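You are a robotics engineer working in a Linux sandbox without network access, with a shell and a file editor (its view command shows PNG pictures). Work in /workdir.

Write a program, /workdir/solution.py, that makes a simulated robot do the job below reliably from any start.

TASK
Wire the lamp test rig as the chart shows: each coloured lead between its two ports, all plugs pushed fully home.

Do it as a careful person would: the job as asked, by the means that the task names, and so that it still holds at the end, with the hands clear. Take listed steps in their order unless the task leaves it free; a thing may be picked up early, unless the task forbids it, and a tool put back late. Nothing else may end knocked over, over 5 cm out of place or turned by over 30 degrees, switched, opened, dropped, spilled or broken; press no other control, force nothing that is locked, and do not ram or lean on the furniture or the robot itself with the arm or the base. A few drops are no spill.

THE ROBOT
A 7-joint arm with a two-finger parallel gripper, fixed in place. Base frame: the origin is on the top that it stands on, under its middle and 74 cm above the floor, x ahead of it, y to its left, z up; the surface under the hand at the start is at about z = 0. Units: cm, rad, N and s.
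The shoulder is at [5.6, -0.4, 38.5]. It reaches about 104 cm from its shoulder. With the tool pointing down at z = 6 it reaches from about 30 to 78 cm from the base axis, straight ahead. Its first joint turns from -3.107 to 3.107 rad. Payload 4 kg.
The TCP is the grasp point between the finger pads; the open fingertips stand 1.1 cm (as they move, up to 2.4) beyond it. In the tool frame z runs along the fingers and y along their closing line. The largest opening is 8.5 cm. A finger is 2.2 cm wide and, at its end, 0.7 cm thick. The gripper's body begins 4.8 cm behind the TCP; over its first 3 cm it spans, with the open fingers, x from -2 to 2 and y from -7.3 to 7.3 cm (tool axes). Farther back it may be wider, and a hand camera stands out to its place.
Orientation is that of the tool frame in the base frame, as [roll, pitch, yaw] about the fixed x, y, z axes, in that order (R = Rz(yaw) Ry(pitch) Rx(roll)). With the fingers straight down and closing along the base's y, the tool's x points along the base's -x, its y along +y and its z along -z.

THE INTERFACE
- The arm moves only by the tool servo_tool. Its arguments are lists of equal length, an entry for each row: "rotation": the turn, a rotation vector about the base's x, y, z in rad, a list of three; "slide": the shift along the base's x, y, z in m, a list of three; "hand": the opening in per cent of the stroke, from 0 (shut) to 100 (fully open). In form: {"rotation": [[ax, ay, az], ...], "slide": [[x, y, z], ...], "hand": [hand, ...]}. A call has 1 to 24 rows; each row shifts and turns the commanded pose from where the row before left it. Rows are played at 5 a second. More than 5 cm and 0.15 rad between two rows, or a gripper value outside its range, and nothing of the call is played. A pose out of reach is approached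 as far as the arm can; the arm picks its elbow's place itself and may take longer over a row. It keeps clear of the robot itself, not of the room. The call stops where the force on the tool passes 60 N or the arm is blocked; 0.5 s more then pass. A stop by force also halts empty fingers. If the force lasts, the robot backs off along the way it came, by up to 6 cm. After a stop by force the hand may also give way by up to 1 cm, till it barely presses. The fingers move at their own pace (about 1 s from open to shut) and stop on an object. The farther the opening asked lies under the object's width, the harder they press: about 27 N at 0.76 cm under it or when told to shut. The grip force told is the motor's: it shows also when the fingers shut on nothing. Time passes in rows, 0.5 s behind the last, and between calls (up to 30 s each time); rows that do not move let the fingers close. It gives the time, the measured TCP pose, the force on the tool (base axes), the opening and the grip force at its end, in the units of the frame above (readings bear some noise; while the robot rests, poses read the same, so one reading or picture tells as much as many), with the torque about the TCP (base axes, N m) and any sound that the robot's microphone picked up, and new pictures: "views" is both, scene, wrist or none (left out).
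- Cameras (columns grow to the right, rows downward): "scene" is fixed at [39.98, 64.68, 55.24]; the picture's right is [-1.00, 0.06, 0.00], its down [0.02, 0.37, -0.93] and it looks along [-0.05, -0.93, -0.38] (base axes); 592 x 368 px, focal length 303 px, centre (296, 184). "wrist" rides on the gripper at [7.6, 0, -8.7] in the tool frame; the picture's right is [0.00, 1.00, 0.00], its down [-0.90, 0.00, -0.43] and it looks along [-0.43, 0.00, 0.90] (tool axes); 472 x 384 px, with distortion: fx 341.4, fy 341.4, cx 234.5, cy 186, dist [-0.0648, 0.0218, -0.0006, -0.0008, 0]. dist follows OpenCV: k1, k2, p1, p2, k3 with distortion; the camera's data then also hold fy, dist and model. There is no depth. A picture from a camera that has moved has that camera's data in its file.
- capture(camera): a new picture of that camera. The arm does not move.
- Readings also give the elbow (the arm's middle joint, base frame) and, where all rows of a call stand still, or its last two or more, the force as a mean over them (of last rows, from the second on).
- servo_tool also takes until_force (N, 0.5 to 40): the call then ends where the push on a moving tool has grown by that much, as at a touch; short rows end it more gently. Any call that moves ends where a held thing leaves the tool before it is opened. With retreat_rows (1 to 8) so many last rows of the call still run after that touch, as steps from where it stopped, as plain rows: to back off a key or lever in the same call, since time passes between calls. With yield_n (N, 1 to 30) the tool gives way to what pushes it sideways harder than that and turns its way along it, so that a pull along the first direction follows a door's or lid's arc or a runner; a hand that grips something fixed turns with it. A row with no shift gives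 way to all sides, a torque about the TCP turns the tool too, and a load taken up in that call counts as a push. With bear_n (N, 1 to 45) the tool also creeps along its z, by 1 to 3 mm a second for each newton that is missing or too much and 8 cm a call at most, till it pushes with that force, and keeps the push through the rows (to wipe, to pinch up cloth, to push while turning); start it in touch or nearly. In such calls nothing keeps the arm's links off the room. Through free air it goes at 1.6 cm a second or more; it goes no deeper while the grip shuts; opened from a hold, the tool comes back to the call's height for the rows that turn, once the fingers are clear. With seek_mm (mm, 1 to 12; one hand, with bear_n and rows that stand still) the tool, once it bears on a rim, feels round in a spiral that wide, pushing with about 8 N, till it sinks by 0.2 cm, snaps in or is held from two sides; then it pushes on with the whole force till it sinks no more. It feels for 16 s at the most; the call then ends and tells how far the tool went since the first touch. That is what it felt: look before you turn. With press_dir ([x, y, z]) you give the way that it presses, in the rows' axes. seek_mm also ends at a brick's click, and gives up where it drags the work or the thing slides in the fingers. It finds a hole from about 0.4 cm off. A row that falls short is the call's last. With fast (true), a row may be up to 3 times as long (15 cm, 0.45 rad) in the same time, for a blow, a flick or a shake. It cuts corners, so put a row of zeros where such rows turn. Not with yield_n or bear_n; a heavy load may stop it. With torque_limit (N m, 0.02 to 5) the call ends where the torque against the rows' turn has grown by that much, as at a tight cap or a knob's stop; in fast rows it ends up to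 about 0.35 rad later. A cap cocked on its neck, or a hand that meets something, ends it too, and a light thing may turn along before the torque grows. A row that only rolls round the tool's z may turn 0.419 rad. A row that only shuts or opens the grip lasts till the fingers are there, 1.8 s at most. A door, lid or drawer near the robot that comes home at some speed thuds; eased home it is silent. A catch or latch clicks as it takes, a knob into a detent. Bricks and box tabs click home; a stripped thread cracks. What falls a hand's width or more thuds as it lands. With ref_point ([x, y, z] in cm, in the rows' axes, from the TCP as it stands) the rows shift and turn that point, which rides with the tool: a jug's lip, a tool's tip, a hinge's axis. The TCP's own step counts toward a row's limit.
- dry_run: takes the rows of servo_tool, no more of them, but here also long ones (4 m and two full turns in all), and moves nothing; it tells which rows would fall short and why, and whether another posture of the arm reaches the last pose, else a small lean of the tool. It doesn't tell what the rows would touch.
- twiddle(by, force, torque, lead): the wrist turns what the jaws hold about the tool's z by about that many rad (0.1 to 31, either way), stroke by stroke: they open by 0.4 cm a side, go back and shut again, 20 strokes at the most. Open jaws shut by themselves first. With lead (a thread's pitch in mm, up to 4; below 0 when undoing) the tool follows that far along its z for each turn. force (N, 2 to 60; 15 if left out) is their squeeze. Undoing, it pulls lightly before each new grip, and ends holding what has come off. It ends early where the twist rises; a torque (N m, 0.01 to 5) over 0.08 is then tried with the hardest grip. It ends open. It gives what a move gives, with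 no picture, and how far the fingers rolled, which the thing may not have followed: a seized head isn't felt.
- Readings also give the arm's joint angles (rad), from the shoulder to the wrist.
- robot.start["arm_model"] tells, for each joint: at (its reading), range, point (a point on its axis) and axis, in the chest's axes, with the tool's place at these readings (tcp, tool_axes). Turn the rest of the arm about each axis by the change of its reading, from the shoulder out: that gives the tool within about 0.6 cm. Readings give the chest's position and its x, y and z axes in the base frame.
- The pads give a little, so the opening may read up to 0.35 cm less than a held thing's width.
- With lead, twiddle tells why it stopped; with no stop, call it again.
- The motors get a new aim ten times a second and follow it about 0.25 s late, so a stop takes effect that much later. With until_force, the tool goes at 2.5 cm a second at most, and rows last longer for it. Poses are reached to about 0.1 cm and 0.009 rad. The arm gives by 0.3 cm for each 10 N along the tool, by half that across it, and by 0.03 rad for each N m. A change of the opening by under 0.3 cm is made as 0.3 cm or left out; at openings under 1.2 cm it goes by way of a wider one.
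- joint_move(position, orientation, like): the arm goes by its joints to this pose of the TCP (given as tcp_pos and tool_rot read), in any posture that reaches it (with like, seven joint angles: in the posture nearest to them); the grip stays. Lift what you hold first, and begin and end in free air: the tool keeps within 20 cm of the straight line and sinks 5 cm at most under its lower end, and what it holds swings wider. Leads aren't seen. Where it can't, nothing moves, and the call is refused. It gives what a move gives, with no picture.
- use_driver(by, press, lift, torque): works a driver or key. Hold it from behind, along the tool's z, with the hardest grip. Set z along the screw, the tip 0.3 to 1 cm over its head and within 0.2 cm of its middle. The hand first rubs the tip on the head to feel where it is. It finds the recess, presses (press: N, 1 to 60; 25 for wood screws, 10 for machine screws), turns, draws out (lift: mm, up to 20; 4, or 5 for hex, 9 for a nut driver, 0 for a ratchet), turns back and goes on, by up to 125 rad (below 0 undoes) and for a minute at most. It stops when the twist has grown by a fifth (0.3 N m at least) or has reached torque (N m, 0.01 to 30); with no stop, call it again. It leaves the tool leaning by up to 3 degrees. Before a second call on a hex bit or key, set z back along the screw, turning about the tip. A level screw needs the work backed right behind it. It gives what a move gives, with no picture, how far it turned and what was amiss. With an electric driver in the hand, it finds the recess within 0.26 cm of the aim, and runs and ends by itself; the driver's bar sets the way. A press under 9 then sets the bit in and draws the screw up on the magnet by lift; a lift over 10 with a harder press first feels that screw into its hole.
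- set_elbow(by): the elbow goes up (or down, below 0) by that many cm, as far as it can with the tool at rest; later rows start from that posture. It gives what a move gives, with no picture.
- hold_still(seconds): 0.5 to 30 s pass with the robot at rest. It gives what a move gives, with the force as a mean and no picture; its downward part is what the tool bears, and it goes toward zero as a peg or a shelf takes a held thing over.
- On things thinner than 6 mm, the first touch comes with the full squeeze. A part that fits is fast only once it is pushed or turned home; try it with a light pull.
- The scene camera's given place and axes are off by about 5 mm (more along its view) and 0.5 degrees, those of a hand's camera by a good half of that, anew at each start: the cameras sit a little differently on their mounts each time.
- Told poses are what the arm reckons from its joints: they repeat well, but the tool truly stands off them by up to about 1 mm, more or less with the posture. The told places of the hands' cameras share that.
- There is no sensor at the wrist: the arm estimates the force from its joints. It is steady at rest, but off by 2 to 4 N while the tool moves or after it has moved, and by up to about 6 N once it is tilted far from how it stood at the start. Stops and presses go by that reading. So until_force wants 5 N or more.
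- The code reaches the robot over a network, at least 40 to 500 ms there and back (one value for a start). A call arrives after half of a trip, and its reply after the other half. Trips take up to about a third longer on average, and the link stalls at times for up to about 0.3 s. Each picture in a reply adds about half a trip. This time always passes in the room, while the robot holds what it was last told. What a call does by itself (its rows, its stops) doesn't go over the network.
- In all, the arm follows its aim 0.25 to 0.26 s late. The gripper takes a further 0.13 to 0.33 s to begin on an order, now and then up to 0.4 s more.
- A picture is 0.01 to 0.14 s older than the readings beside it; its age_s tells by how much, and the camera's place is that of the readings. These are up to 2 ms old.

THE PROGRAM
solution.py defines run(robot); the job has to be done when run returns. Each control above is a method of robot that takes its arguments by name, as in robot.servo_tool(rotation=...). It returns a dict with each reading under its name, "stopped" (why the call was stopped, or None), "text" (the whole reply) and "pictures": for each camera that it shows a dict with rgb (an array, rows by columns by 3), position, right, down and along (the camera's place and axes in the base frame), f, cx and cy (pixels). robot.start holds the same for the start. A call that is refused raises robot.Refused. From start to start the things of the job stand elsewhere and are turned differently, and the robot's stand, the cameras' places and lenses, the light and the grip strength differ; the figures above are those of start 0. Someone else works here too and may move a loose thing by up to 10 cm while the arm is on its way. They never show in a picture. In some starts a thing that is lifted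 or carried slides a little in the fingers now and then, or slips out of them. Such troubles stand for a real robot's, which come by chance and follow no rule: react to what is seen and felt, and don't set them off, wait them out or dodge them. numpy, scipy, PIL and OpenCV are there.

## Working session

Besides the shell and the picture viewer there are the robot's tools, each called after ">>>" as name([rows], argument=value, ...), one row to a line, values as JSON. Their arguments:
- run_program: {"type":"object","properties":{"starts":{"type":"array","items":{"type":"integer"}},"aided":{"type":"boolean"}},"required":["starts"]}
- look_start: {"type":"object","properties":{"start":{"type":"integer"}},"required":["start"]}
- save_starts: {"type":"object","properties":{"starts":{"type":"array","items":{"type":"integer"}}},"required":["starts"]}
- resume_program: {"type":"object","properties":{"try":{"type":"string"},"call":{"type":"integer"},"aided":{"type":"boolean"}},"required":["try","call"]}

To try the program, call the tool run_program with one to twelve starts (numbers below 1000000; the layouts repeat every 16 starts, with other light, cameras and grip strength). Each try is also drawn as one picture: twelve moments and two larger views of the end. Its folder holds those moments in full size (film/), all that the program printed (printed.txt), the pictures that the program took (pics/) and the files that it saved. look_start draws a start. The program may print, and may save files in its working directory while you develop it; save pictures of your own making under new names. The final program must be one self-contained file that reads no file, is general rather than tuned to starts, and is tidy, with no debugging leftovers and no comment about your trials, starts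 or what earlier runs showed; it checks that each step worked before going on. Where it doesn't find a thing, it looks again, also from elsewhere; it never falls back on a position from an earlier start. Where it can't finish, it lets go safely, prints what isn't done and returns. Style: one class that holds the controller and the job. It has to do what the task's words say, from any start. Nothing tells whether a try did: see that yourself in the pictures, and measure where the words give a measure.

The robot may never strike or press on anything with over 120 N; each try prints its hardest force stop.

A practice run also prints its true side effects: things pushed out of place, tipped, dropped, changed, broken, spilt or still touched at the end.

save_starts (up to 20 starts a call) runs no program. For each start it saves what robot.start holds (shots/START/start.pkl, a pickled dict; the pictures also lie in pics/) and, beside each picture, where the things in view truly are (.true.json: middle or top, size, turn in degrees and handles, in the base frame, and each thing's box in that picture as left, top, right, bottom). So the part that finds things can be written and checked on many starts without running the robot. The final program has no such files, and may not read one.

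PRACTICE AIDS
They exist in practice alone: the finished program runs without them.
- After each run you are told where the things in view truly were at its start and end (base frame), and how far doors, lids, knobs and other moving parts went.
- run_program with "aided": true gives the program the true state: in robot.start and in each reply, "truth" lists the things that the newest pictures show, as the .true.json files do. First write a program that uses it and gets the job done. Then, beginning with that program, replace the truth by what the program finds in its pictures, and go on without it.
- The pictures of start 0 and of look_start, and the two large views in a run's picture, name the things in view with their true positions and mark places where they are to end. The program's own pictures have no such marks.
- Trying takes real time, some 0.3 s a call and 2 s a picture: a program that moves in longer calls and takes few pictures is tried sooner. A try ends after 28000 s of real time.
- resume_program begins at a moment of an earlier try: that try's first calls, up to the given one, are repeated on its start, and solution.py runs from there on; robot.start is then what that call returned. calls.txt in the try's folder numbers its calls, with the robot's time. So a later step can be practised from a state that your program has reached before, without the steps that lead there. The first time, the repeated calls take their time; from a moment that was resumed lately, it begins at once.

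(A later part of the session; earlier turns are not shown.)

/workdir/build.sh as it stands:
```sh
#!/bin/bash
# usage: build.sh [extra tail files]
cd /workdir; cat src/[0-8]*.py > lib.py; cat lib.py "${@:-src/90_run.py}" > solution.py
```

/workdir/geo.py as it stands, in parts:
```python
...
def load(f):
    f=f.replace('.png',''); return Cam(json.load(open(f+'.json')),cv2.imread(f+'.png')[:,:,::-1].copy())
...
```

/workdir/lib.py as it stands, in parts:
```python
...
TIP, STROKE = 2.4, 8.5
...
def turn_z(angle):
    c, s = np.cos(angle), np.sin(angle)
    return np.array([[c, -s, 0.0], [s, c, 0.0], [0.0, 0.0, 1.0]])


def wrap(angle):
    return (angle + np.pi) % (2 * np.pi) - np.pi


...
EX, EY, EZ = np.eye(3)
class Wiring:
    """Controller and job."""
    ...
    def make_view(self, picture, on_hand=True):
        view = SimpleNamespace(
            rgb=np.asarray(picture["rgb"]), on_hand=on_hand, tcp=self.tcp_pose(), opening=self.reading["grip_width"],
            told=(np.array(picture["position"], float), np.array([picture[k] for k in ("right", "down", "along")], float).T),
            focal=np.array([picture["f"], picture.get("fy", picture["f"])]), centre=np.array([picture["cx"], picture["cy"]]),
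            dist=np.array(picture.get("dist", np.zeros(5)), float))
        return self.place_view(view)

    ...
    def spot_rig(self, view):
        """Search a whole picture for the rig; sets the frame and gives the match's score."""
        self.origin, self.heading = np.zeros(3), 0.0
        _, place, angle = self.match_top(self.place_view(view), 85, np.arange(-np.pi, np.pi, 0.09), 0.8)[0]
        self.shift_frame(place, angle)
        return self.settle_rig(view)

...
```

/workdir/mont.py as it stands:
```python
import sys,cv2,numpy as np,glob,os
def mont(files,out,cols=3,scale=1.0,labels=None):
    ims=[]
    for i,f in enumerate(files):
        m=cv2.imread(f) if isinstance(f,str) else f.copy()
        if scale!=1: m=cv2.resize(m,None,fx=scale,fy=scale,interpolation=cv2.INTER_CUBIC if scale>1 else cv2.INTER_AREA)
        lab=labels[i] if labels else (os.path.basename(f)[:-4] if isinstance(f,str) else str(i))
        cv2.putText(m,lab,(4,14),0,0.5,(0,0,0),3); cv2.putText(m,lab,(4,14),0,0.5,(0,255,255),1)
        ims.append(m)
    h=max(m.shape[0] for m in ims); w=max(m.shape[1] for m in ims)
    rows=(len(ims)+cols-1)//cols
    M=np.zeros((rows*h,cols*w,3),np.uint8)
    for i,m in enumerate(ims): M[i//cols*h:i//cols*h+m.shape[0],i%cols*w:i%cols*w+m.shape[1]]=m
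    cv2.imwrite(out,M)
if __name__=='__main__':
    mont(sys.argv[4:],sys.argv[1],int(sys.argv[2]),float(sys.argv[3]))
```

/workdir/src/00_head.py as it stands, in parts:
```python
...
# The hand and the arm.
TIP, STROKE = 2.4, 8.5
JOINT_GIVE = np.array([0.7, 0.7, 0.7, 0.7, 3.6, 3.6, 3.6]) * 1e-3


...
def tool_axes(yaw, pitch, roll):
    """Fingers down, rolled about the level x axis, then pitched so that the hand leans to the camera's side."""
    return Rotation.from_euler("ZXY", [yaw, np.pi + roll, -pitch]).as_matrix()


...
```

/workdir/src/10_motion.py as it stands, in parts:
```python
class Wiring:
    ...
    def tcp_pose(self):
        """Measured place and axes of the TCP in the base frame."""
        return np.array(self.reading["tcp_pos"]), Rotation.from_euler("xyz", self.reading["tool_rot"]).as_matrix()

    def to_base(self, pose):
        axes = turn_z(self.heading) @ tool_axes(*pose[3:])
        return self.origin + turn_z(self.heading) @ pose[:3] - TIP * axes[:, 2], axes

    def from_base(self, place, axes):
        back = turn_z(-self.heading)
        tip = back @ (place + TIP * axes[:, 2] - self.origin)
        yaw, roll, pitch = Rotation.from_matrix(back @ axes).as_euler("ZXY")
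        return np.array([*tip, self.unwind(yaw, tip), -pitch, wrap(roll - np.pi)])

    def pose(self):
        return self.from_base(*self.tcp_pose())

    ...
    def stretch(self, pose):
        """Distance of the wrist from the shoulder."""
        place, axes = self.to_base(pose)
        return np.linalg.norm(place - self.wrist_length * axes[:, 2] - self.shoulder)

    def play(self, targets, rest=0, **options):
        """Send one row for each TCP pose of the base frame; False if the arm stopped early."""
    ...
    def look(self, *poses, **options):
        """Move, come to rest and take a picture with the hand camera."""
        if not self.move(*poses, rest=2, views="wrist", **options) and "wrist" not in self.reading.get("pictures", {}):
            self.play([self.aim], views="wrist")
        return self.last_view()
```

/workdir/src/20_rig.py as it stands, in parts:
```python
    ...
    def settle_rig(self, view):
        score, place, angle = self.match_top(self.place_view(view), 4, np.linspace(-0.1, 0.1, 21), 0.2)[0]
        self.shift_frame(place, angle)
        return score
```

View /workdir/start0/pics/000_scene.png

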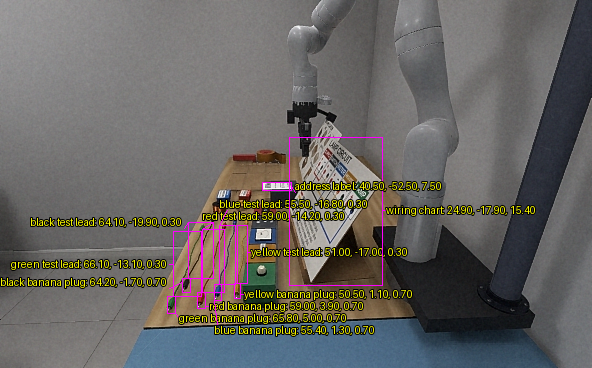

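```bash
cd /workdir && ls runs/*/pics | head -120; ls v; cat shots/0/pics/*scene*.true.json | head -80; python3 -c "
import pickle
s=pickle.load(open('shots/0/start.pkl','rb')); print(s.keys()); print(s['text']); print(s['pictures']['wrist'].keys())"
```

```text
runs/002_start1/pics:
000_scene.json
000_scene.png
000_wrist.json
000_wrist.png

runs/003_start0/pics:
000_scene.json
000_scene.png
000_wrist.json
000_wrist.png
004_scene.json
004_scene.png
004_wrist.json
004_wrist.png
005_scene.json
005_scene.png
005_wrist.json
005_wrist.png
006_scene.json
006_scene.png
006_wrist.json
006_wrist.png
007_scene.json
007_scene.png
007_wrist.json
007_wrist.png
008_scene.json
008_scene.png
008_wrist.json
008_wrist.png
009_scene.json
009_scene.png
009_wrist.json
009_wrist.png
010_scene.json
010_scene.png
010_wrist.json
010_wrist.png
011_scene.json
011_scene.png
011_wrist.json
011_wrist.png
012_scene.json
012_scene.png
012_wrist.json
012_wrist.png
013_scene.json
013_scene.png
013_wrist.json
013_wrist.png
014_scene.json
014_scene.png
014_wrist.json
014_wrist.png

runs/004_start0/pics:
000_scene.json
000_scene.png
000_wrist.json
000_wrist.png
004_wrist.json
004_wrist.png
005_wrist.json
005_wrist.png
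006_wrist.json
006_wrist.png
008_wrist.json
008_wrist.png
009_wrist.json
009_wrist.png
010_scene.json
010_scene.png
010_wrist.json
010_wrist.png
011_wrist.json
011_wrist.png
013_wrist.json
013_wrist.png
014_wrist.json
014_wrist.png
017_wrist.json
017_wrist.png
018_wrist.json
018_wrist.png
019_scene.json
019_scene.png
019_wrist.json
019_wrist.png
020_wrist.json
020_wrist.png
021_wrist.json
021_wrist.png
022_wrist.json
022_wrist.png
024_wrist.json
024_wrist.png
025_wrist.json
025_wrist.png
026_scene.json
026_scene.png
026_wrist.json
026_wrist.png
027_wrist.json
027_wrist.png
029_wrist.json
029_wrist.png
030_wrist.json
030_wrist.png
033_wrist.json
033_wrist.png
034_wrist.json
034_wrist.png
036_scene.json
036_scene.png
036_wrist.json
036_wrist.png
037_wrist.json
037_wrist.png
038_wrist.json
a.png
b.png
scene0.png
scene1.png
wrist0.png
wrist1.png
{"time_s": 0.0, "things": [{"name": "red test lead", "centre": [59.0, -14.2, 0.3], "corners": [[59.0, -30.0, 0.7], [59.0, 1.6, 0.7], [59.0, 1.6, 0.7], [59.0, -30.0, 0.7]], "top_z": 0.7, "box": [202, 229, 224, 292]}, {"name": "red banana plug", "centre": [59.0, -32.4, 0.7], "size": [1.3, 1.3, 5.1], "yaw": 12.0, "tilt": 90, "foot_top_z": [0.0, 1.3]}, {"name": "red banana plug", "centre": [59.0, 3.9, 0.7], "size": [1.3, 1.3, 5.1], "yaw": 6.0, "tilt": 90, "foot_top_z": [0.0, 1.3], "box": [197, 292, 205, 308]}, {"name": "yellow test lead", "centre": [51.0, -17.0, 0.3], "corners": [[51.4, -32.8, 0.7], [50.6, -1.2, 0.7], [50.6, -1.2, 0.7], [51.4, -32.8, 0.7]], "top_z": 0.7, "box": [237, 225, 247, 283]}, {"name": "yellow banana plug", "centre": [50.5, 1.1, 0.7], "size": [1.3, 1.3, 5.1], "yaw": -32.0, "tilt": 90, "foot_top_z": [0.0, 1.3], "box": [234, 283, 240, 298]}, {"name": "green test lead", "centre": [66.1, -13.1, 0.3], "corners": [[66.5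, -28.9, 0.7], [65.8, 2.7, 0.7], [65.8, 2.7, 0.7], [66.5, -28.9, 0.7]], "top_z": 0.7, "box": [173, 231, 201, 296]}, {"name": "green banana plug", "centre": [66.5, -31.2, 0.7], "size": [1.3, 1.3, 5.1], "yaw": -21.0, "tilt": 90, "foot_top_z": [0.0, 1.3]}, {"name": "green banana plug", "centre": [65.8, 5.0, 0.7], "size": [1.3, 1.3, 5.1], "yaw": -51.0, "tilt": 90, "foot_top_z": [0.0, 1.3], "box": [167, 296, 175, 313]}, {"name": "blue test lead", "centre": [55.5, -16.8, 0.3], "corners": [[55.6, -32.6, 0.7], [55.4, -1.0, 0.7], [55.4, -1.0, 0.7], [55.6, -32.6, 0.7]], "top_z": 0.7, "box": [219, 225, 235, 284]}, {"name": "blue banana plug", "centre": [55.6, -34.9, 0.7], "size": [1.3, 1.3, 5.1], "yaw": -168.0, "tilt": 90, "foot_top_z": [0.0, 1.3]}, {"name": "blue banana plug", "centre": [55.4, 1.3, 0.7], "size": [1.3, 1.3, 5.1], "yaw": -170.0, "tilt": 90, "foot_top_z": [0.0, 1.3], "box": [214, 284, 221, 300]}, {"name": "black test lead", "centre": [64.1, -19.9, 0.3], "corners": [[64.0, -35.7, 0.7], [64.1, -4.0, 0.7], [64.1, -4.0, 0.7], [64.0, -35.7, 0.7]], "top_z": 0.7, "box": [188, 222, 213, 278]}, {"name": "black banana plug", "centre": [63.9, -38.0, 0.7], "size": [1.3, 1.3, 5.1], "yaw": -23.0, "tilt": 90, "foot_top_z": [0.0, 1.3]}, {"name": "black banana plug", "centre": [64.2, -1.7, 0.7], "size": [1.3, 1.3, 5.1], "yaw": -52.0, "tilt": 90, "foot_top_z": [0.0, 1.3], "box": [182, 278, 190, 292]}, {"name": "wiring chart", "centre": [24.9, -17.9, 15.4], "size": [42.0, 19.5, 30.7], "yaw": 95.0, "tilt": 0, "foot_top_z": [0.0, 30.7], "box": [289, 137, 382, 285]}, {"name": "address label", "centre": [40.5, -52.5, 7.5], "size": [7.6, 11.4, 0.0], "yaw": 90.0, "tilt": 0, "foot_top_z": [7.5, 7.6], "box": [262, 182, 291, 190]}]}dict_keys(['stopped', 'text', 't', 'tcp_pos', 'tool_rot', 'force',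 'torque', 'grip_width', 'grip_force', 'joint angles', 'elbow', 'chest position', 'chest axes', 'pictures', 'arm_model'])
t: 0.0
tcp_pos: [31.39, -29.03, 29.22]
tool_rot: [-3.141, 0.0, 3.142]
force: [0.0, 0.0, 0.0]
torque: [0.0, 0.0, 0.0]
grip_width: 8.52
grip_force: 0.0
joint angles: [-0.806, 0.312, 0.063, 1.88, -0.023, 0.949, -2.262]
elbow: [14.6, -9.8, 78.49]
chest position: [-0.02, 0.03, 38.47]
chest axes: [[1.0, -0.0002, 0.0], [0.0002, 1.0, 0.0], [0.0, 0.0, 1.0]]
dict_keys(['position', 'right', 'down', 'along', 'f', 'cx', 'cy', 'fy', 'dist', 'model', 'age_s', 'rgb'])
```

```bash
cd /workdir && python3 mont.py v/a.png 4 0.8 runs/003_start0/pics/0{04,05,06,07,08,09,10,11,12,13,14}_wrist.png; python3 mont.py v/b.png 4 0.8 $(ls runs/004_start0/pics/*_wrist.png | sed -n 2,17p)
```

```text
(no output)
```

View /workdir/v/a.png

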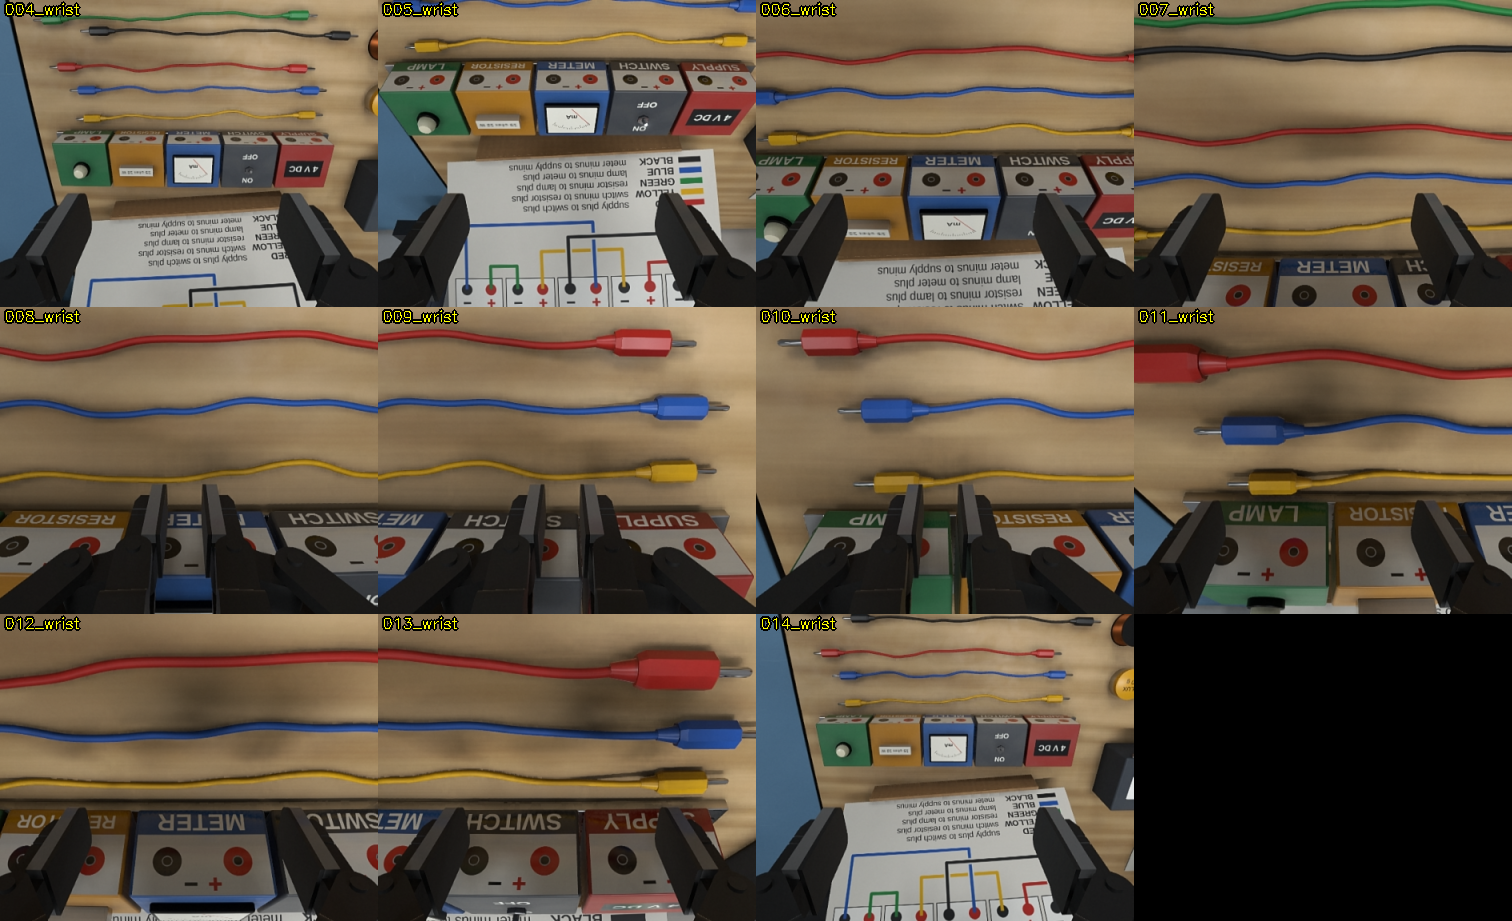

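View /workdir/v/b.png

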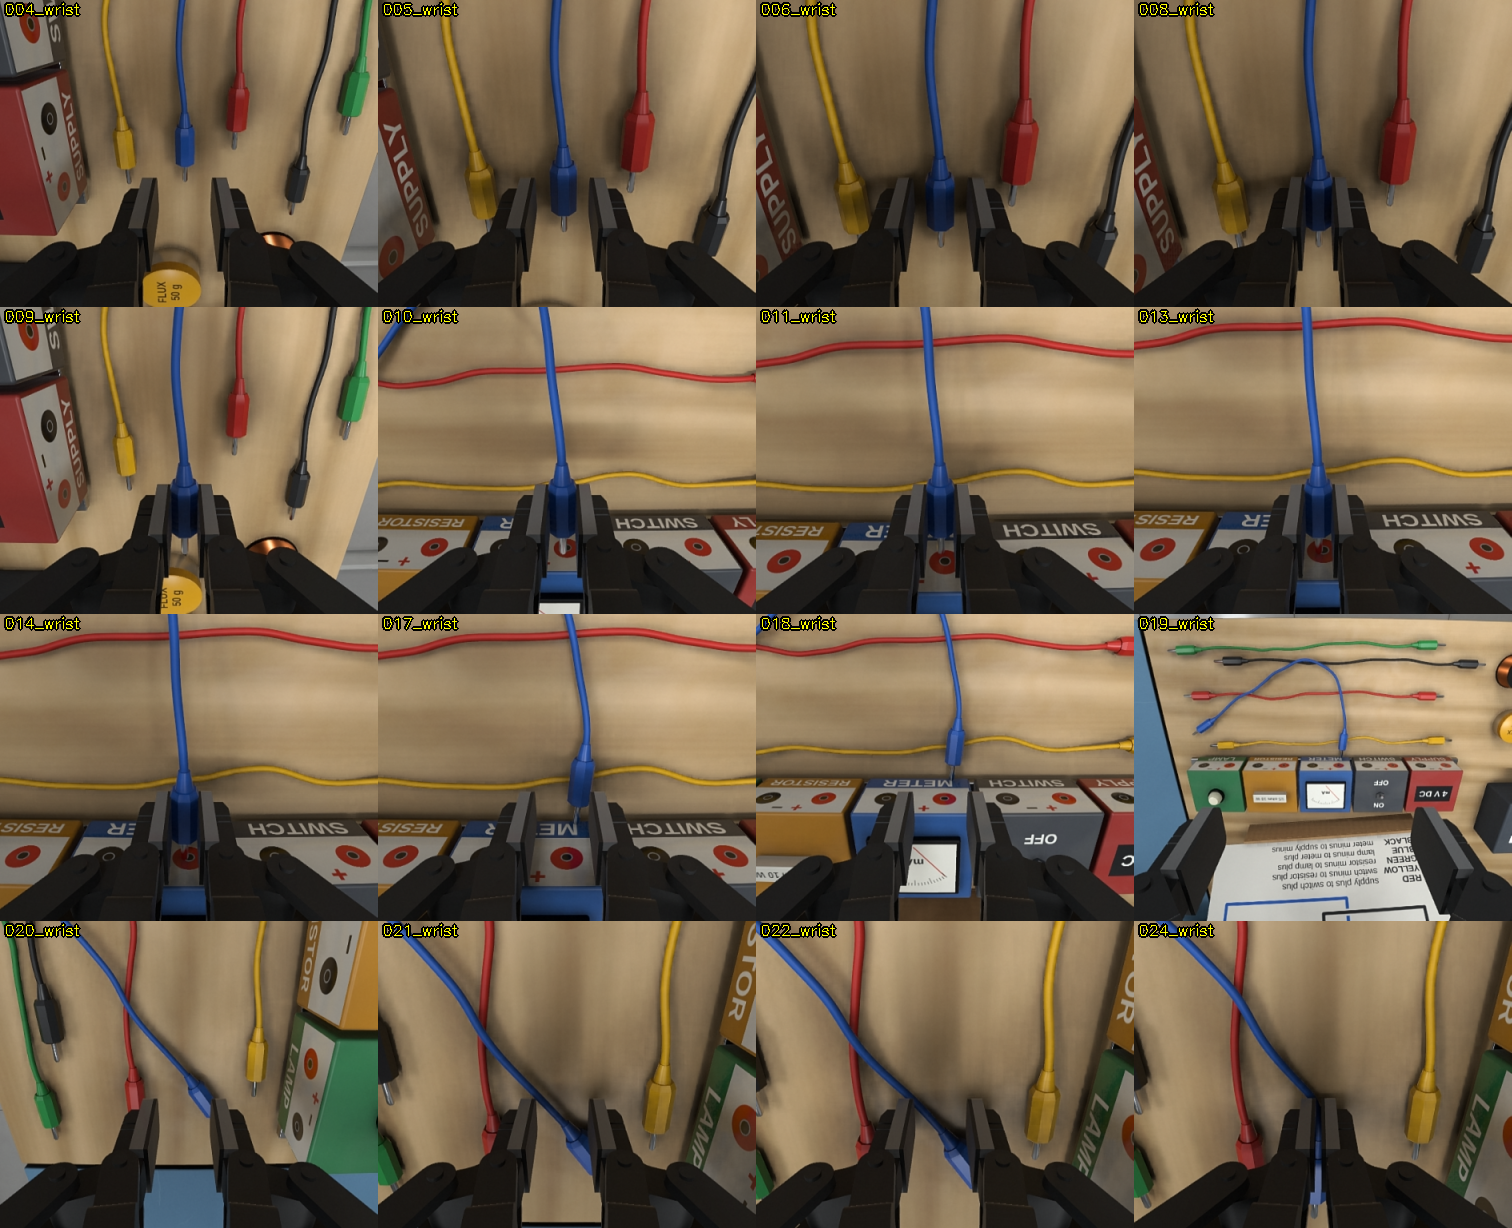

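```bash
cd /workdir && cat > truth.py <<'E'
import json,glob,numpy as np,pickle
RIG={0:(48.38,-16.0,0),2:(48.38,-16,0),5:(48.38,-16,0)}
def things(n):
    out=[]
    for f in glob.glob(f'shots/{n}/pics/*.true.json'):
        for t in json.load(open(f))['things']:
            if not any(t['name']==o['name'] and t['centre']==o['centre'] for o in out): out.append(t)
    return out
E
cat t_coarse.py; python3 - <<'E'
import sys; sys.path.insert(0,'/workdir')
import pickle,numpy as np
from lib import *
from truth import things
np.set_printoptions(precision=1,suppress=True,linewidth=200)
class R: pass
for n in range(16):
    r=R(); r.start=pickle.load(open(f'shots/{n}/start.pkl','rb'))
    w=Wiring(r); w.spot_rig(w.make_view(r.start['pictures']['scene'],False))
    B=turn_z(-w.heading); f=lambda p:B@(np.array(p)-w.origin)
    s=f'{n} o{w.origin[:2]} h{np.degrees(w.heading):.0f} sh{f(w.shoulder)[:2]} tcp{f(r.start["tcp_pos"])} '
    T=things(n)
    for t in T:
        if 'chart' in t['name']: s+=f"chart{f(t['centre'])[:2]} {wrap(np.radians(t['yaw'])-w.heading-np.pi/2)*57.3:.0f} "
    print(s)
    print('    ',' '.join(c[0:3]+''.join(str(f(t['centre'])[:2]) for t in T if t['name']==c+' banana plug') for c in ['yellow','blue','red','black','green']))
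E
```

```text
import pickle,time,numpy as np
from lib import *
np.set_printoptions(precision=2,suppress=True,linewidth=160)
for l in range(16):
  for i in (l,l+16,l+32):
    st=pickle.load(open(f'shots/{i}/start.pkl','rb'))
    w=Wiring(SimpleNamespace(start=st)); t=time.time()
    sc=w.spot_rig(w.make_view(st['pictures']['scene'],False))
    print(f'{i:2d} {sc:.2f}',w.origin[:2],f'{np.degrees(w.heading):.1f}',end=' | ')
  print(f'{time.time()-t:.1f}')
0 o[ 49.3 -15. ] h-0 sh[-43.4  14.9] tcp[-17.9 -14.1  29.2] chart[-24.4  -3. ] 5 
     yel[ 1.1 16.1] blu[  6.3 -19.9][ 6.  16.3] red[  9.7 -17.4][ 9.6 18.9] bla[ 14.6 -23. ][14.9 13.3] gre[ 17.2 -16.2][16.4 20. ]
1 o[10.2 51.6] h45 sh[-39.5 -33.4] tcp[ 10.6 -28.3  29.3] 
     yel[  2.4 -14.6][ 3.7 21.7] blu[  5.8 -23.8][ 8.4 12.3] red[ 10.2 -16.7][10.4 19.7] bla[ 15.1 -21.3][14.8 15.1] gre[ 18.4 -16.5][18.3 19.8]
2 o[ 48.9 -16.2] h-0 sh[-43.   16.1] tcp[-12.  -15.5  33.8] chart[-23.2  -2. ] -6 
     yel[ 3.5 20.7] blu[  6.5 -21. ][ 6.7 15.3] red[ 10.1 -16.2][10.  20.1] bla[ 13.1 -21.1][13.4 15.2] gre[ 17.1 -17.4][17.3 18.9]
3 o[11.9 51.1] h45 sh[-40.  -32.2] tcp[  9.4 -39.   32.8] 
     yel[  3.  -19.1][ 3.2 17.3] blu[  6.5 -18.8][ 6.2 17.5] red[  9.5 -15. ][ 9.3 21.4] bla[ 13.5 -19.8][13.9 16.4] gre[ 17.4 -14.6][17.6 21.8]
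4 o[42.8 29.6] h-0 sh[-36.7 -29.6] tcp[ 1.6 -4.6 38.1] chart[-22.7   2.2] -8 
     yel[ 11.1 -15.1][ 3.6 19.7] blu[  3.7 -23.8][ 8.7 12.1] red[ 15.8 -16.3][11.2 19.3] bla[ 10.2 -23.6][14.9 12.4] gre[ 18.8 -17.8][19.8 18.4]
5 o[ 49.9 -15.8] h1 sh[-43.7  16.6] tcp[ 5.  28.9 33.6] 
     yel[ 2.6 20.2] blu[ 6.3 15.9] red[ 9.4 19.5] bla[13.6 16.5] gre[17.6 20.8]
6 o[10.9 51.2] h45 sh[-39.4 -33. ] tcp[-34.1   7.7  27.8] chart[-21.3   2.3] 0 
     yel[  2.5 -18.6][ 3.3 17.7] blu[  5.8 -17.9][ 6.8 18.4] red[ 10.2 -15.8][ 9.9 20.6] bla[ 14.6 -21.1][14.5 15.2] gre[ 18.5 -18.5][18.4 17.9]
7 o[15.8 49.1] h90 sh[-49.1   9.7] tcp[-6.4 -1.2 34.6] chart[-18.8  -2.2] 0 
     yel[  1.2 -21.6][ 3.  14.6] blu[  6.  -16.2][ 6.1 20.1] red[  9.9 -16.5][ 9.9 19.7] bla[ 13.  -20.1][13.  16.3] gre[ 17.  -15.2]
8 o[10.  51.4] h46 sh[-39.6 -33. ] tcp[  2.1 -27.7  36.2] 
     yel[  3.3 -20.5][ 3.6 15.9] blu[  9.1 -22.3][ 9.5 14. ] red[ 10.6 -15.6][10.8 20.7] bla[ 14.4 -17.4][14.4 18.9] gre[ 18.3 -15.5][19.1 20.8]
9 o[16.  48.1] h90 sh[-48.1   9.9] tcp[ 0.2 24.9 29. ] chart[-21.7  -7.5] 3 
     yel[  3.5 -16.8][ 3.3 19.5] blu[  7.8 -20.1][ 7.8 16.1] red[ 10.9 -16.3][10.9 19.9] bla[ 14.  -19.9][14.  16.5] gre[ 19.5 -18. ][17.7 18.3]
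10 o[16.  48.5] h90 sh[-48.5   9.9] tcp[-7.4 -0.2 31.8] chart[-23.4  -7.4] 4 
     yel[  4.4 -16.7][ 2.4 19.6] blu[  7.5 -18.3][ 7.1 18. ] red[ 10.5 -16.3][10.5 19.9] bla[ 15.3 -21.4][14.8 14.9] gre[ 17.7 -13.8][17.6 22.5]
11 o[16.  49.5] h90 sh[-49.5   9.9] tcp[-1.8 11.7 31.1] chart[-26.7  -3.6] -3 
     yel[  1.  -16.1][ 3.1 20.1] blu[  5.3 -23.7][ 5.2 12.6] red[  9.5 -16.3][ 9.5 19.9] bla[ 12.6 -17.8][13.6 18.5] gre[ 17.6 -21. ][16.7 15.3]
12 o[38.7 24.3] h45 sh[-40.3   6. ] tcp[-6.2 35.6 27.4] 
     yel[  1.7 -17.1][ 3.  19.2] blu[  7.1 -23.2][ 6.1 13.1] red[  9.4 -15.6][ 9.3 20.8] bla[ 12.  -22.7][13.  13.7] gre[ 16.3 -17.8][18.1 18.5]
13 o[43.6 29.4] h-0 sh[-37.5 -29.4] tcp[-8.4 -4.9 34.4] chart[-23.7   2.6] -5 
     yel[  4. -19.][ 4.  17.3] blu[  7.4 -21.1][ 7.3 15.2] red[ 10.5 -16.7][10.4 19.5] bla[ 14.8 -18.2][13.7 18.1] gre[ 17.8 -14.3][17.6 22. ]
14 o[10.1 50.3] h45 sh[-38.6 -32.6] tcp[  2.5 -28.4  32.6] 
     yel[  3.  -15.2][ 3.3 21.1] blu[  7.4 -18.5][ 8.2 17.9] red[ 11.2 -15.8][11.3 20.5] bla[ 15.  -17.2][15.9 19.1] gre[ 18.2 -15.5][18.8 20.8]
15 o[11.2 51.5] h45 sh[-40.1 -32.6] tcp[  8.  -43.   32.9] 
     yel[  3.1 -17.7][ 1.7 18.5] blu[  7.7 -15.8][ 8.5 20.4] red[ -0.3 -27.4][0.  8.9] bla[ 12.3 -21. ][12.5 15.3] gre[ 16.5 -19.3][18.1 16.9]
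```

```bash
cd /workdir && cat > src/dev_collect.py <<'E'

    def rise(self):
        place, axes = self.aim
        count = int(np.ceil(max(43 - place[2], 0.5) / 4))
        self.play([(place + EZ * max(43 - place[2], 0.5) * (k + 1) / count, axes) for k in range(count)])

    def swing(self, pose):
        place, axes = self.to_base(pose)
        bearing = np.arctan2(*(place - self.shoulder)[1::-1])
        like = [bearing, 0.6, 0, 1.3, 0, 1.2, -wrap(self.heading + pose[3] - bearing)]
        self.reading = self.robot.joint_move(position=place.tolist(), orientation=Rotation.from_matrix(axes).as_euler("xyz").tolist(), like=like)
        self.aim = self.tcp_pose()

    def vantage(self, point, distance, yaw, pitch, roll=0.0, rise=0.17):
        """The pose that shows a point a little above the picture's middle."""
        axes = tool_axes(yaw, pitch, roll)
        angle = 0.445 - rise
        ray = axes @ [-np.sin(angle), 0, np.cos(angle)]
        tip = np.asarray(point, float) - distance * ray - axes @ [7.6, 0, -8.7 - TIP]
        return np.array([*tip, yaw, pitch, roll])

import pickle
np.set_printoptions(precision=2,suppress=True,linewidth=160)
def run(robot):
    w=Wiring(robot); V=[]
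    sc=w.spot_rig(w.make_view(robot.start['pictures']['scene'],False))
    w.rise()
    w.swing(np.array([6,0,40.,0,0,0]))
    print('q',w.reading['joint angles'],w.pose(),w.reading['t'])
    def shot(tag,p,**k):
        v=w.look(p,**k); v.tag=tag; v.truth=w.reading.get('truth'); v.q=w.reading['joint angles']; V.append(v)
        print(tag,np.array(p),w.pose()-p,f'{w.stretch(np.array(p)):.1f}',w.reading['stopped'],w.reading['t'])
        return v
    v=shot('over',[6,0,40.,0,0,0]); print(sc,w.settle_rig(v))
    shot('chart',[-8,0,40,0,0.25,0])
    shot('survey',w.vantage([10,0,0],46,0,-0.2))
    shot('c0',w.vantage([0,0,4.2],32,0,0.35))
    shot('c1',w.vantage([0,-11,4.2],22,0.7,0.3))
    shot('c2',w.vantage([0,-13,4.2],17,0,0.2))
    shot('c3',w.vantage([0,0,4.2],17,0,0.2))
    shot('c4',w.vantage([0,13,4.2],17,0,0.2))
    shot('c5',w.vantage([0,11,4.2],22,-0.7,0.3))
    shot('l1',w.vantage([8,18,0.65],22,0,-0.28))
    shot('l2',w.vantage([8,-18,0.65],22,0,-0.28))
    pickle.dump(dict(V=V,origin=w.origin,heading=w.heading,start={k:v for k,v in robot.start.items() if k!='pictures'}),open('data.pkl','wb'))
E
./build.sh src/dev_collect.py; python3 -c "import solution"
```

```text
(no output)
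```

>>> run_program(starts=[1], aided=true)

```text
start 1: the program ran to its end; ended at 95 s after 36 calls; force stops 0; side effects: none; picture: runs/013_start1/film.png
truly, at the start (base frame, cm): red test lead middle [16.4, 60.0, 0.3]; red banana plug middle [29.2, 47.1, 0.7], turned 57.0 degrees; red banana plug middle [3.5, 72.8, 0.7], turned 51.0 degrees; yellow test lead middle [9.8, 56.2, 0.3]; yellow banana plug middle [22.2, 43.0, 0.7], turned -128.0 degrees; yellow banana plug middle [-2.6, 69.5, 0.7], turned 10.0 degrees; green test lead middle [22.0, 65.8, 0.3]; green banana plug middle [34.9, 53.0, 0.7], turned 23.0 degrees; green banana plug middle [9.0, 78.5, 0.7], turned -6.0 degrees; blue test lead middle [19.2, 52.5, 0.3]; blue banana plug middle [31.1, 38.9, 0.7], turned -128.0 degrees; blue banana plug middle [7.3, 66.2, 0.7], turned -129.0 degrees; black test lead middle [22.9, 60.0, 0.3]; black banana plug middle [35.9, 47.3, 0.7], turned 23.0 degrees; black banana plug middle [9.9, 72.7, 0.7], turned -6.0 degrees; copper wire reel middle [41.3, 40.7, 1.6], turned 135.0 degrees
truly, at the end (base frame, cm): red test lead middle [16.4, 60.0, 0.3]; red banana plug middle [29.2, 47.1, 0.7], turned 57.0 degrees; red banana plug middle [3.5, 72.8, 0.7], turned 51.0 degrees; yellow test lead middle [9.8, 56.2, 0.3]; yellow banana plug middle [22.2, 43.0, 0.7], turned -128.0 degrees; yellow banana plug middle [-2.6, 69.5, 0.7], turned 10.0 degrees; green test lead middle [22.0, 65.8, 0.3]; green banana plug middle [34.9, 53.0, 0.7], turned 23.0 degrees; green banana plug middle [9.0, 78.5, 0.7], turned -6.0 degrees; blue test lead middle [19.2, 52.5, 0.3]; blue banana plug middle [31.1, 38.9, 0.7], turned -128.0 degrees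; blue banana plug middle [7.3, 66.2, 0.7], turned -129.0 degrees; black test lead middle [22.9, 60.0, 0.3]; black banana plug middle [35.9, 47.3, 0.7], turned 23.0 degrees; black banana plug middle [9.9, 72.7, 0.7], turned -6.0 degrees; flux tin middle [36.3, 33.5, 1.3], turned 135.0 degrees
q [1.665, 0.663, 0.569, 0.918, -0.339, 1.637, -0.428] [ 5.98  0.01 39.95  3.15  3.14  3.14] 10.9
over [ 6.  0. 40.  0.  0.  0.] [0.34 0.09 0.31 2.35 2.35 2.36] 66.4 None 21.8
0.848847508430481 0.019399797543883324
chart [-8.    0.   40.    0.    0.25  0.  ] [ 4.09 -1.48  2.51  1.14 -2.3   2.67] 66.2 None 32.8
survey [ 8.2   0.   33.48  0.   -0.2   0.  ] [-7.48 -5.39  3.27 -0.13  3.05  2.99] 64.2 None 44.4
c0 [ 7.78  0.   22.33  0.    0.35  0.  ] [-8.14 -5.99  9.51 -1.02  2.26 -2.71] 74.6 None 55.9
c1 [  1.09 -10.08  14.3    0.7    0.3    0.  ] [-4.05 -1.53 12.52  2.89 -3.18  2.44] 62.4 None 62.8
c2 [ -1.88 -13.     9.95   0.     0.2    0.  ] [-1.41 -2.3  14.66 -2.14 -3.31  2.48] 54.7 None 73.8
c3 [-1.88  0.    9.95  0.    0.2   0.  ] [ -0.98 -13.96  14.47   3.49  -2.8    2.46] 60.7 None 77.5
c4 [-1.88 13.    9.95  0.    0.2   0.  ] [ -0.82 -27.1   14.3    3.48  -2.8    2.46] 68.7 None 80.1
c5 [ 1.09 10.08 14.3  -0.7   0.3   0.  ] [ -3.46 -24.65   9.72   4.14  -2.91   2.38] 66.3 None 83.8
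l1 [ 3.65 18.    9.88  0.   -0.28  0.  ] [ -5.96 -32.72  13.91   3.42  -2.32   2.37] 65.3 None 86.3
l2 [  3.65 -18.     9.88   0.    -0.28   0.  ] [ -4.54 -12.44  14.85  -1.67   2.04   1.94] 43.2 None 95.3
```

```bash
cd /workdir && python3 - <<'E'
import re
p='src/00_head.py'; s=open(p).read()
s=s.replace('''Rotation.from_euler("ZXY", [yaw, np.pi + roll, -pitch]).as_matrix()''','''Rotation.from_euler("ZXY", [yaw, roll, pitch]).as_matrix() @ FINGERS_DOWN''')
s=s.replace('''TIP, STROKE = 2.4, 8.5
''','''TIP, STROKE = 2.4, 8.5
FINGERS_DOWN = np.diag([1.0, -1.0, -1.0])
''')
open(p,'w').write(s)
p='src/10_motion.py'; s=open(p).read()
s=s.replace('''Rotation.from_matrix(back @ axes).as_euler("ZXY")''','''Rotation.from_matrix(back @ axes @ FINGERS_DOWN).as_euler("ZXY")''').replace('-pitch, wrap(roll - np.pi)]','pitch, roll]')
open(p,'w').write(s)
p='src/dev_collect.py'; s=open(p).read()
s=s.replace('-wrap(self.heading + pose[3] - bearing)','wrap(self.heading + pose[3] - bearing)').replace('32,0,0.35','32,0,0.2').replace('22,0.7,0.3','23,0.7,0.25').replace('22,-0.7,0.3','23,-0.7,0.25').replace(',17,0,0.2',',19,0,0.3')
open(p,'w').write(s)
E
./build.sh src/dev_collect.py; python3 - <<'E'
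import sys; sys.path.insert(0,'/workdir')
from solution import *
import pickle
st=pickle.load(open('/workdir/shots/1/start.pkl','rb'))
w=Wiring(SimpleNamespace(start=st)); w.spot_rig(w.make_view(st['pictures']['scene'],False))
for p in [w.vantage([0,0,4.2],32,0,0.2),w.vantage([0,-11,4.2],23,0.7,0.25),w.vantage([0,13,4.2],19,0,0.3),w.vantage([0,11,4.2],23,-0.7,0.25),np.array([1,2,3,-2,.3,-.2])]:
    print(p,w.from_base(*w.to_base(p))-p,w.stretch(p))
E
```

```text
[ 4.98  0.   23.29  0.    0.2   0.  ] [0. 0. 0. 0. 0. 0.] 63.52108235963118
[  1.08 -10.09  15.23   0.7    0.25   0.  ] [-0.  0.  0.  0.  0.  0.] 55.69492380138369
[-0.21 13.   11.79  0.    0.3   0.  ] [-0.  0.  0.  0.  0.  0.] 67.79377415508225
[ 1.08 10.09 15.23 -0.7   0.25  0.  ] [-0. -0.  0.  0.  0.  0.] 61.149810022419494
[ 1.   2.   3.  -2.   0.3 -0.2] [0. 0. 0. 0. 0. 0.] 48.60219956333758
```

>>> run_program(starts=[1], aided=true)

```text
start 1: the program ran to its end; ended at 34 s after 13 calls; force stops 0; side effects: none; picture: runs/014_start1/film.png
truly, at the start (base frame, cm): red test lead middle [16.4, 60.0, 0.3]; red banana plug middle [29.2, 47.1, 0.7], turned 57.0 degrees; red banana plug middle [3.5, 72.8, 0.7], turned 51.0 degrees; yellow test lead middle [9.8, 56.2, 0.3]; yellow banana plug middle [22.2, 43.0, 0.7], turned -128.0 degrees; yellow banana plug middle [-2.6, 69.5, 0.7], turned 10.0 degrees; green test lead middle [22.0, 65.8, 0.3]; green banana plug middle [34.9, 53.0, 0.7], turned 23.0 degrees; green banana plug middle [9.0, 78.5, 0.7], turned -6.0 degrees; blue test lead middle [19.2, 52.5, 0.3]; blue banana plug middle [31.1, 38.9, 0.7], turned -128.0 degrees; blue banana plug middle [7.3, 66.2, 0.7], turned -129.0 degrees; black test lead middle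 [22.9, 60.0, 0.3]; black banana plug middle [35.9, 47.3, 0.7], turned 23.0 degrees; black banana plug middle [9.9, 72.7, 0.7], turned -6.0 degrees; copper wire reel middle [41.3, 40.7, 1.6], turned 135.0 degrees
truly, at the end (base frame, cm): red test lead middle [16.4, 60.0, 0.3]; red banana plug middle [29.2, 47.1, 0.7], turned 57.0 degrees; red banana plug middle [3.5, 72.8, 0.7], turned 51.0 degrees; yellow test lead middle [9.8, 56.2, 0.3]; yellow banana plug middle [22.2, 43.0, 0.7], turned -128.0 degrees; yellow banana plug middle [-2.6, 69.5, 0.7], turned 10.0 degrees; green test lead middle [22.0, 65.8, 0.3]; green banana plug middle [34.9, 53.0, 0.7], turned 23.0 degrees; green banana plug middle [9.0, 78.5, 0.7], turned -6.0 degrees; blue test lead middle [19.2, 52.5, 0.3]; blue banana plug middle [31.1, 38.9, 0.7], turned -128.0 degrees; blue banana plug middle [7.3, 66.2, 0.7], turned -129.0 degrees; black test lead middle [22.9, 60.0, 0.3]; black banana plug middle [35.9, 47.3, 0.7], turned 23.0 degrees; black banana plug middle [9.9, 72.7, 0.7], turned -6.0 degrees; flux tin middle [36.3, 33.5, 1.3], turned 135.0 degrees
q [1.424, 0.639, 0.014, 0.895, -0.01, 1.609, -0.627] [ 6.03 -0.02 39.98 -0.    0.    0.  ] 11.3
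over [ 6.  0. 40.  0.  0.  0.] [-0.05 -0.01  0.    0.01 -0.01  0.  ] 66.4 None 12.5
0.848847508430481 0.8451656699180603
chart [-8.    0.   40.    0.    0.25  0.  ] [-0.05  0.04  0.05  0.   -0.   -0.01] 62.1 None 14.5
survey [ 8.2   0.   33.48  0.   -0.2   0.  ] [-0.02  0.06 -0.02  0.   -0.   -0.  ] 59.9 None 16.5
c0 [ 4.98  0.   23.29  0.    0.2   0.  ] [-0.06  0.04  0.02  0.   -0.    0.  ] 63.7 None 18.2
c1 [  1.08 -10.09  15.23   0.7    0.25   0.  ] [-0.07  0.04  0.03  0.   -0.   -0.  ] 55.9 None 20.4
c2 [ -0.21 -13.    11.79   0.     0.3    0.  ] [-0.02  0.    0.02  0.01 -0.   -0.  ] 53.7 None 22.7
c3 [-0.21  0.   11.79  0.    0.3   0.  ] [ 0.02  0.05 -0.01 -0.   -0.   -0.  ] 59.8 None 24.5
c4 [-0.21 13.   11.79  0.    0.3   0.  ] [-0.08  0.1  -0.03  0.   -0.    0.  ] 67.9 None 26.4
c5 [ 1.08 10.09 15.23 -0.7   0.25  0.  ] [ 0.02  0.01  0.    0.   -0.    0.  ] 61.3 None 28.6
l1 [ 3.65 18.    9.88  0.   -0.28  0.  ] [-0.01  0.05  0.04  0.   -0.01 -0.  ] 61.8 None 31.5
l2 [  3.65 -18.     9.88   0.    -0.28   0.  ] [-0.04  0.03  0.04  0.   -0.01 -0.  ] 37.6 None 34.3
```

```bash
cd /workdir && python3 mont.py v/a.png 4 0.9 $(ls runs/014_start1/pics/*_wrist.png | tail -11)
```

```text
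(no output)
```

View /workdir/v/a.png

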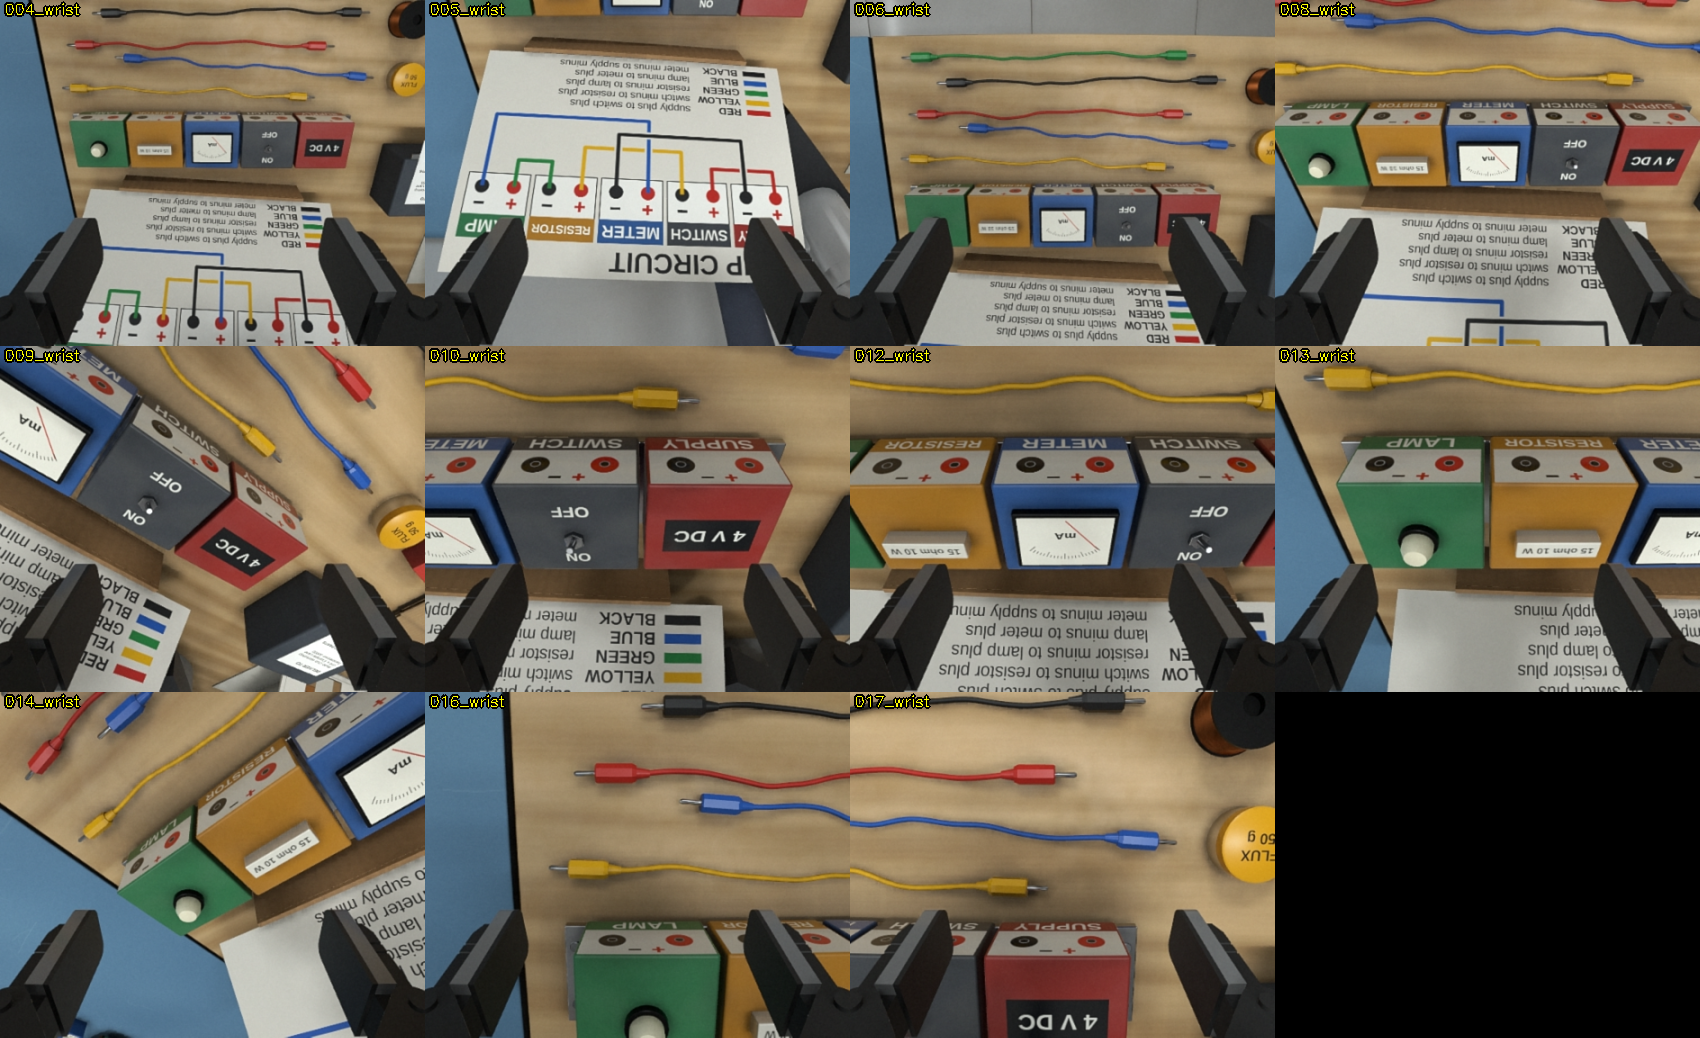

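```bash
cd /workdir && python3 - <<'E'
p='src/dev_collect.py'; s=open(p).read()
s=s.replace('32,0,0.2','36,0,0.2,rise=0').replace('23,0.7,0.25','23,0.7,0.3,rise=0').replace('23,-0.7,0.25','23,-0.7,0.3,rise=0').replace(',19,0,0.3',',20,0,0.25,rise=0')
s=s.replace("        print(tag,","        if w.reading['stopped'] or w.stretch(np.array(p))>70: print(tag,").replace("    print('q'","    #print('q'")
open(p,'w').write(s)
E
./build.sh src/dev_collect.py
```

```text
(no output)
```

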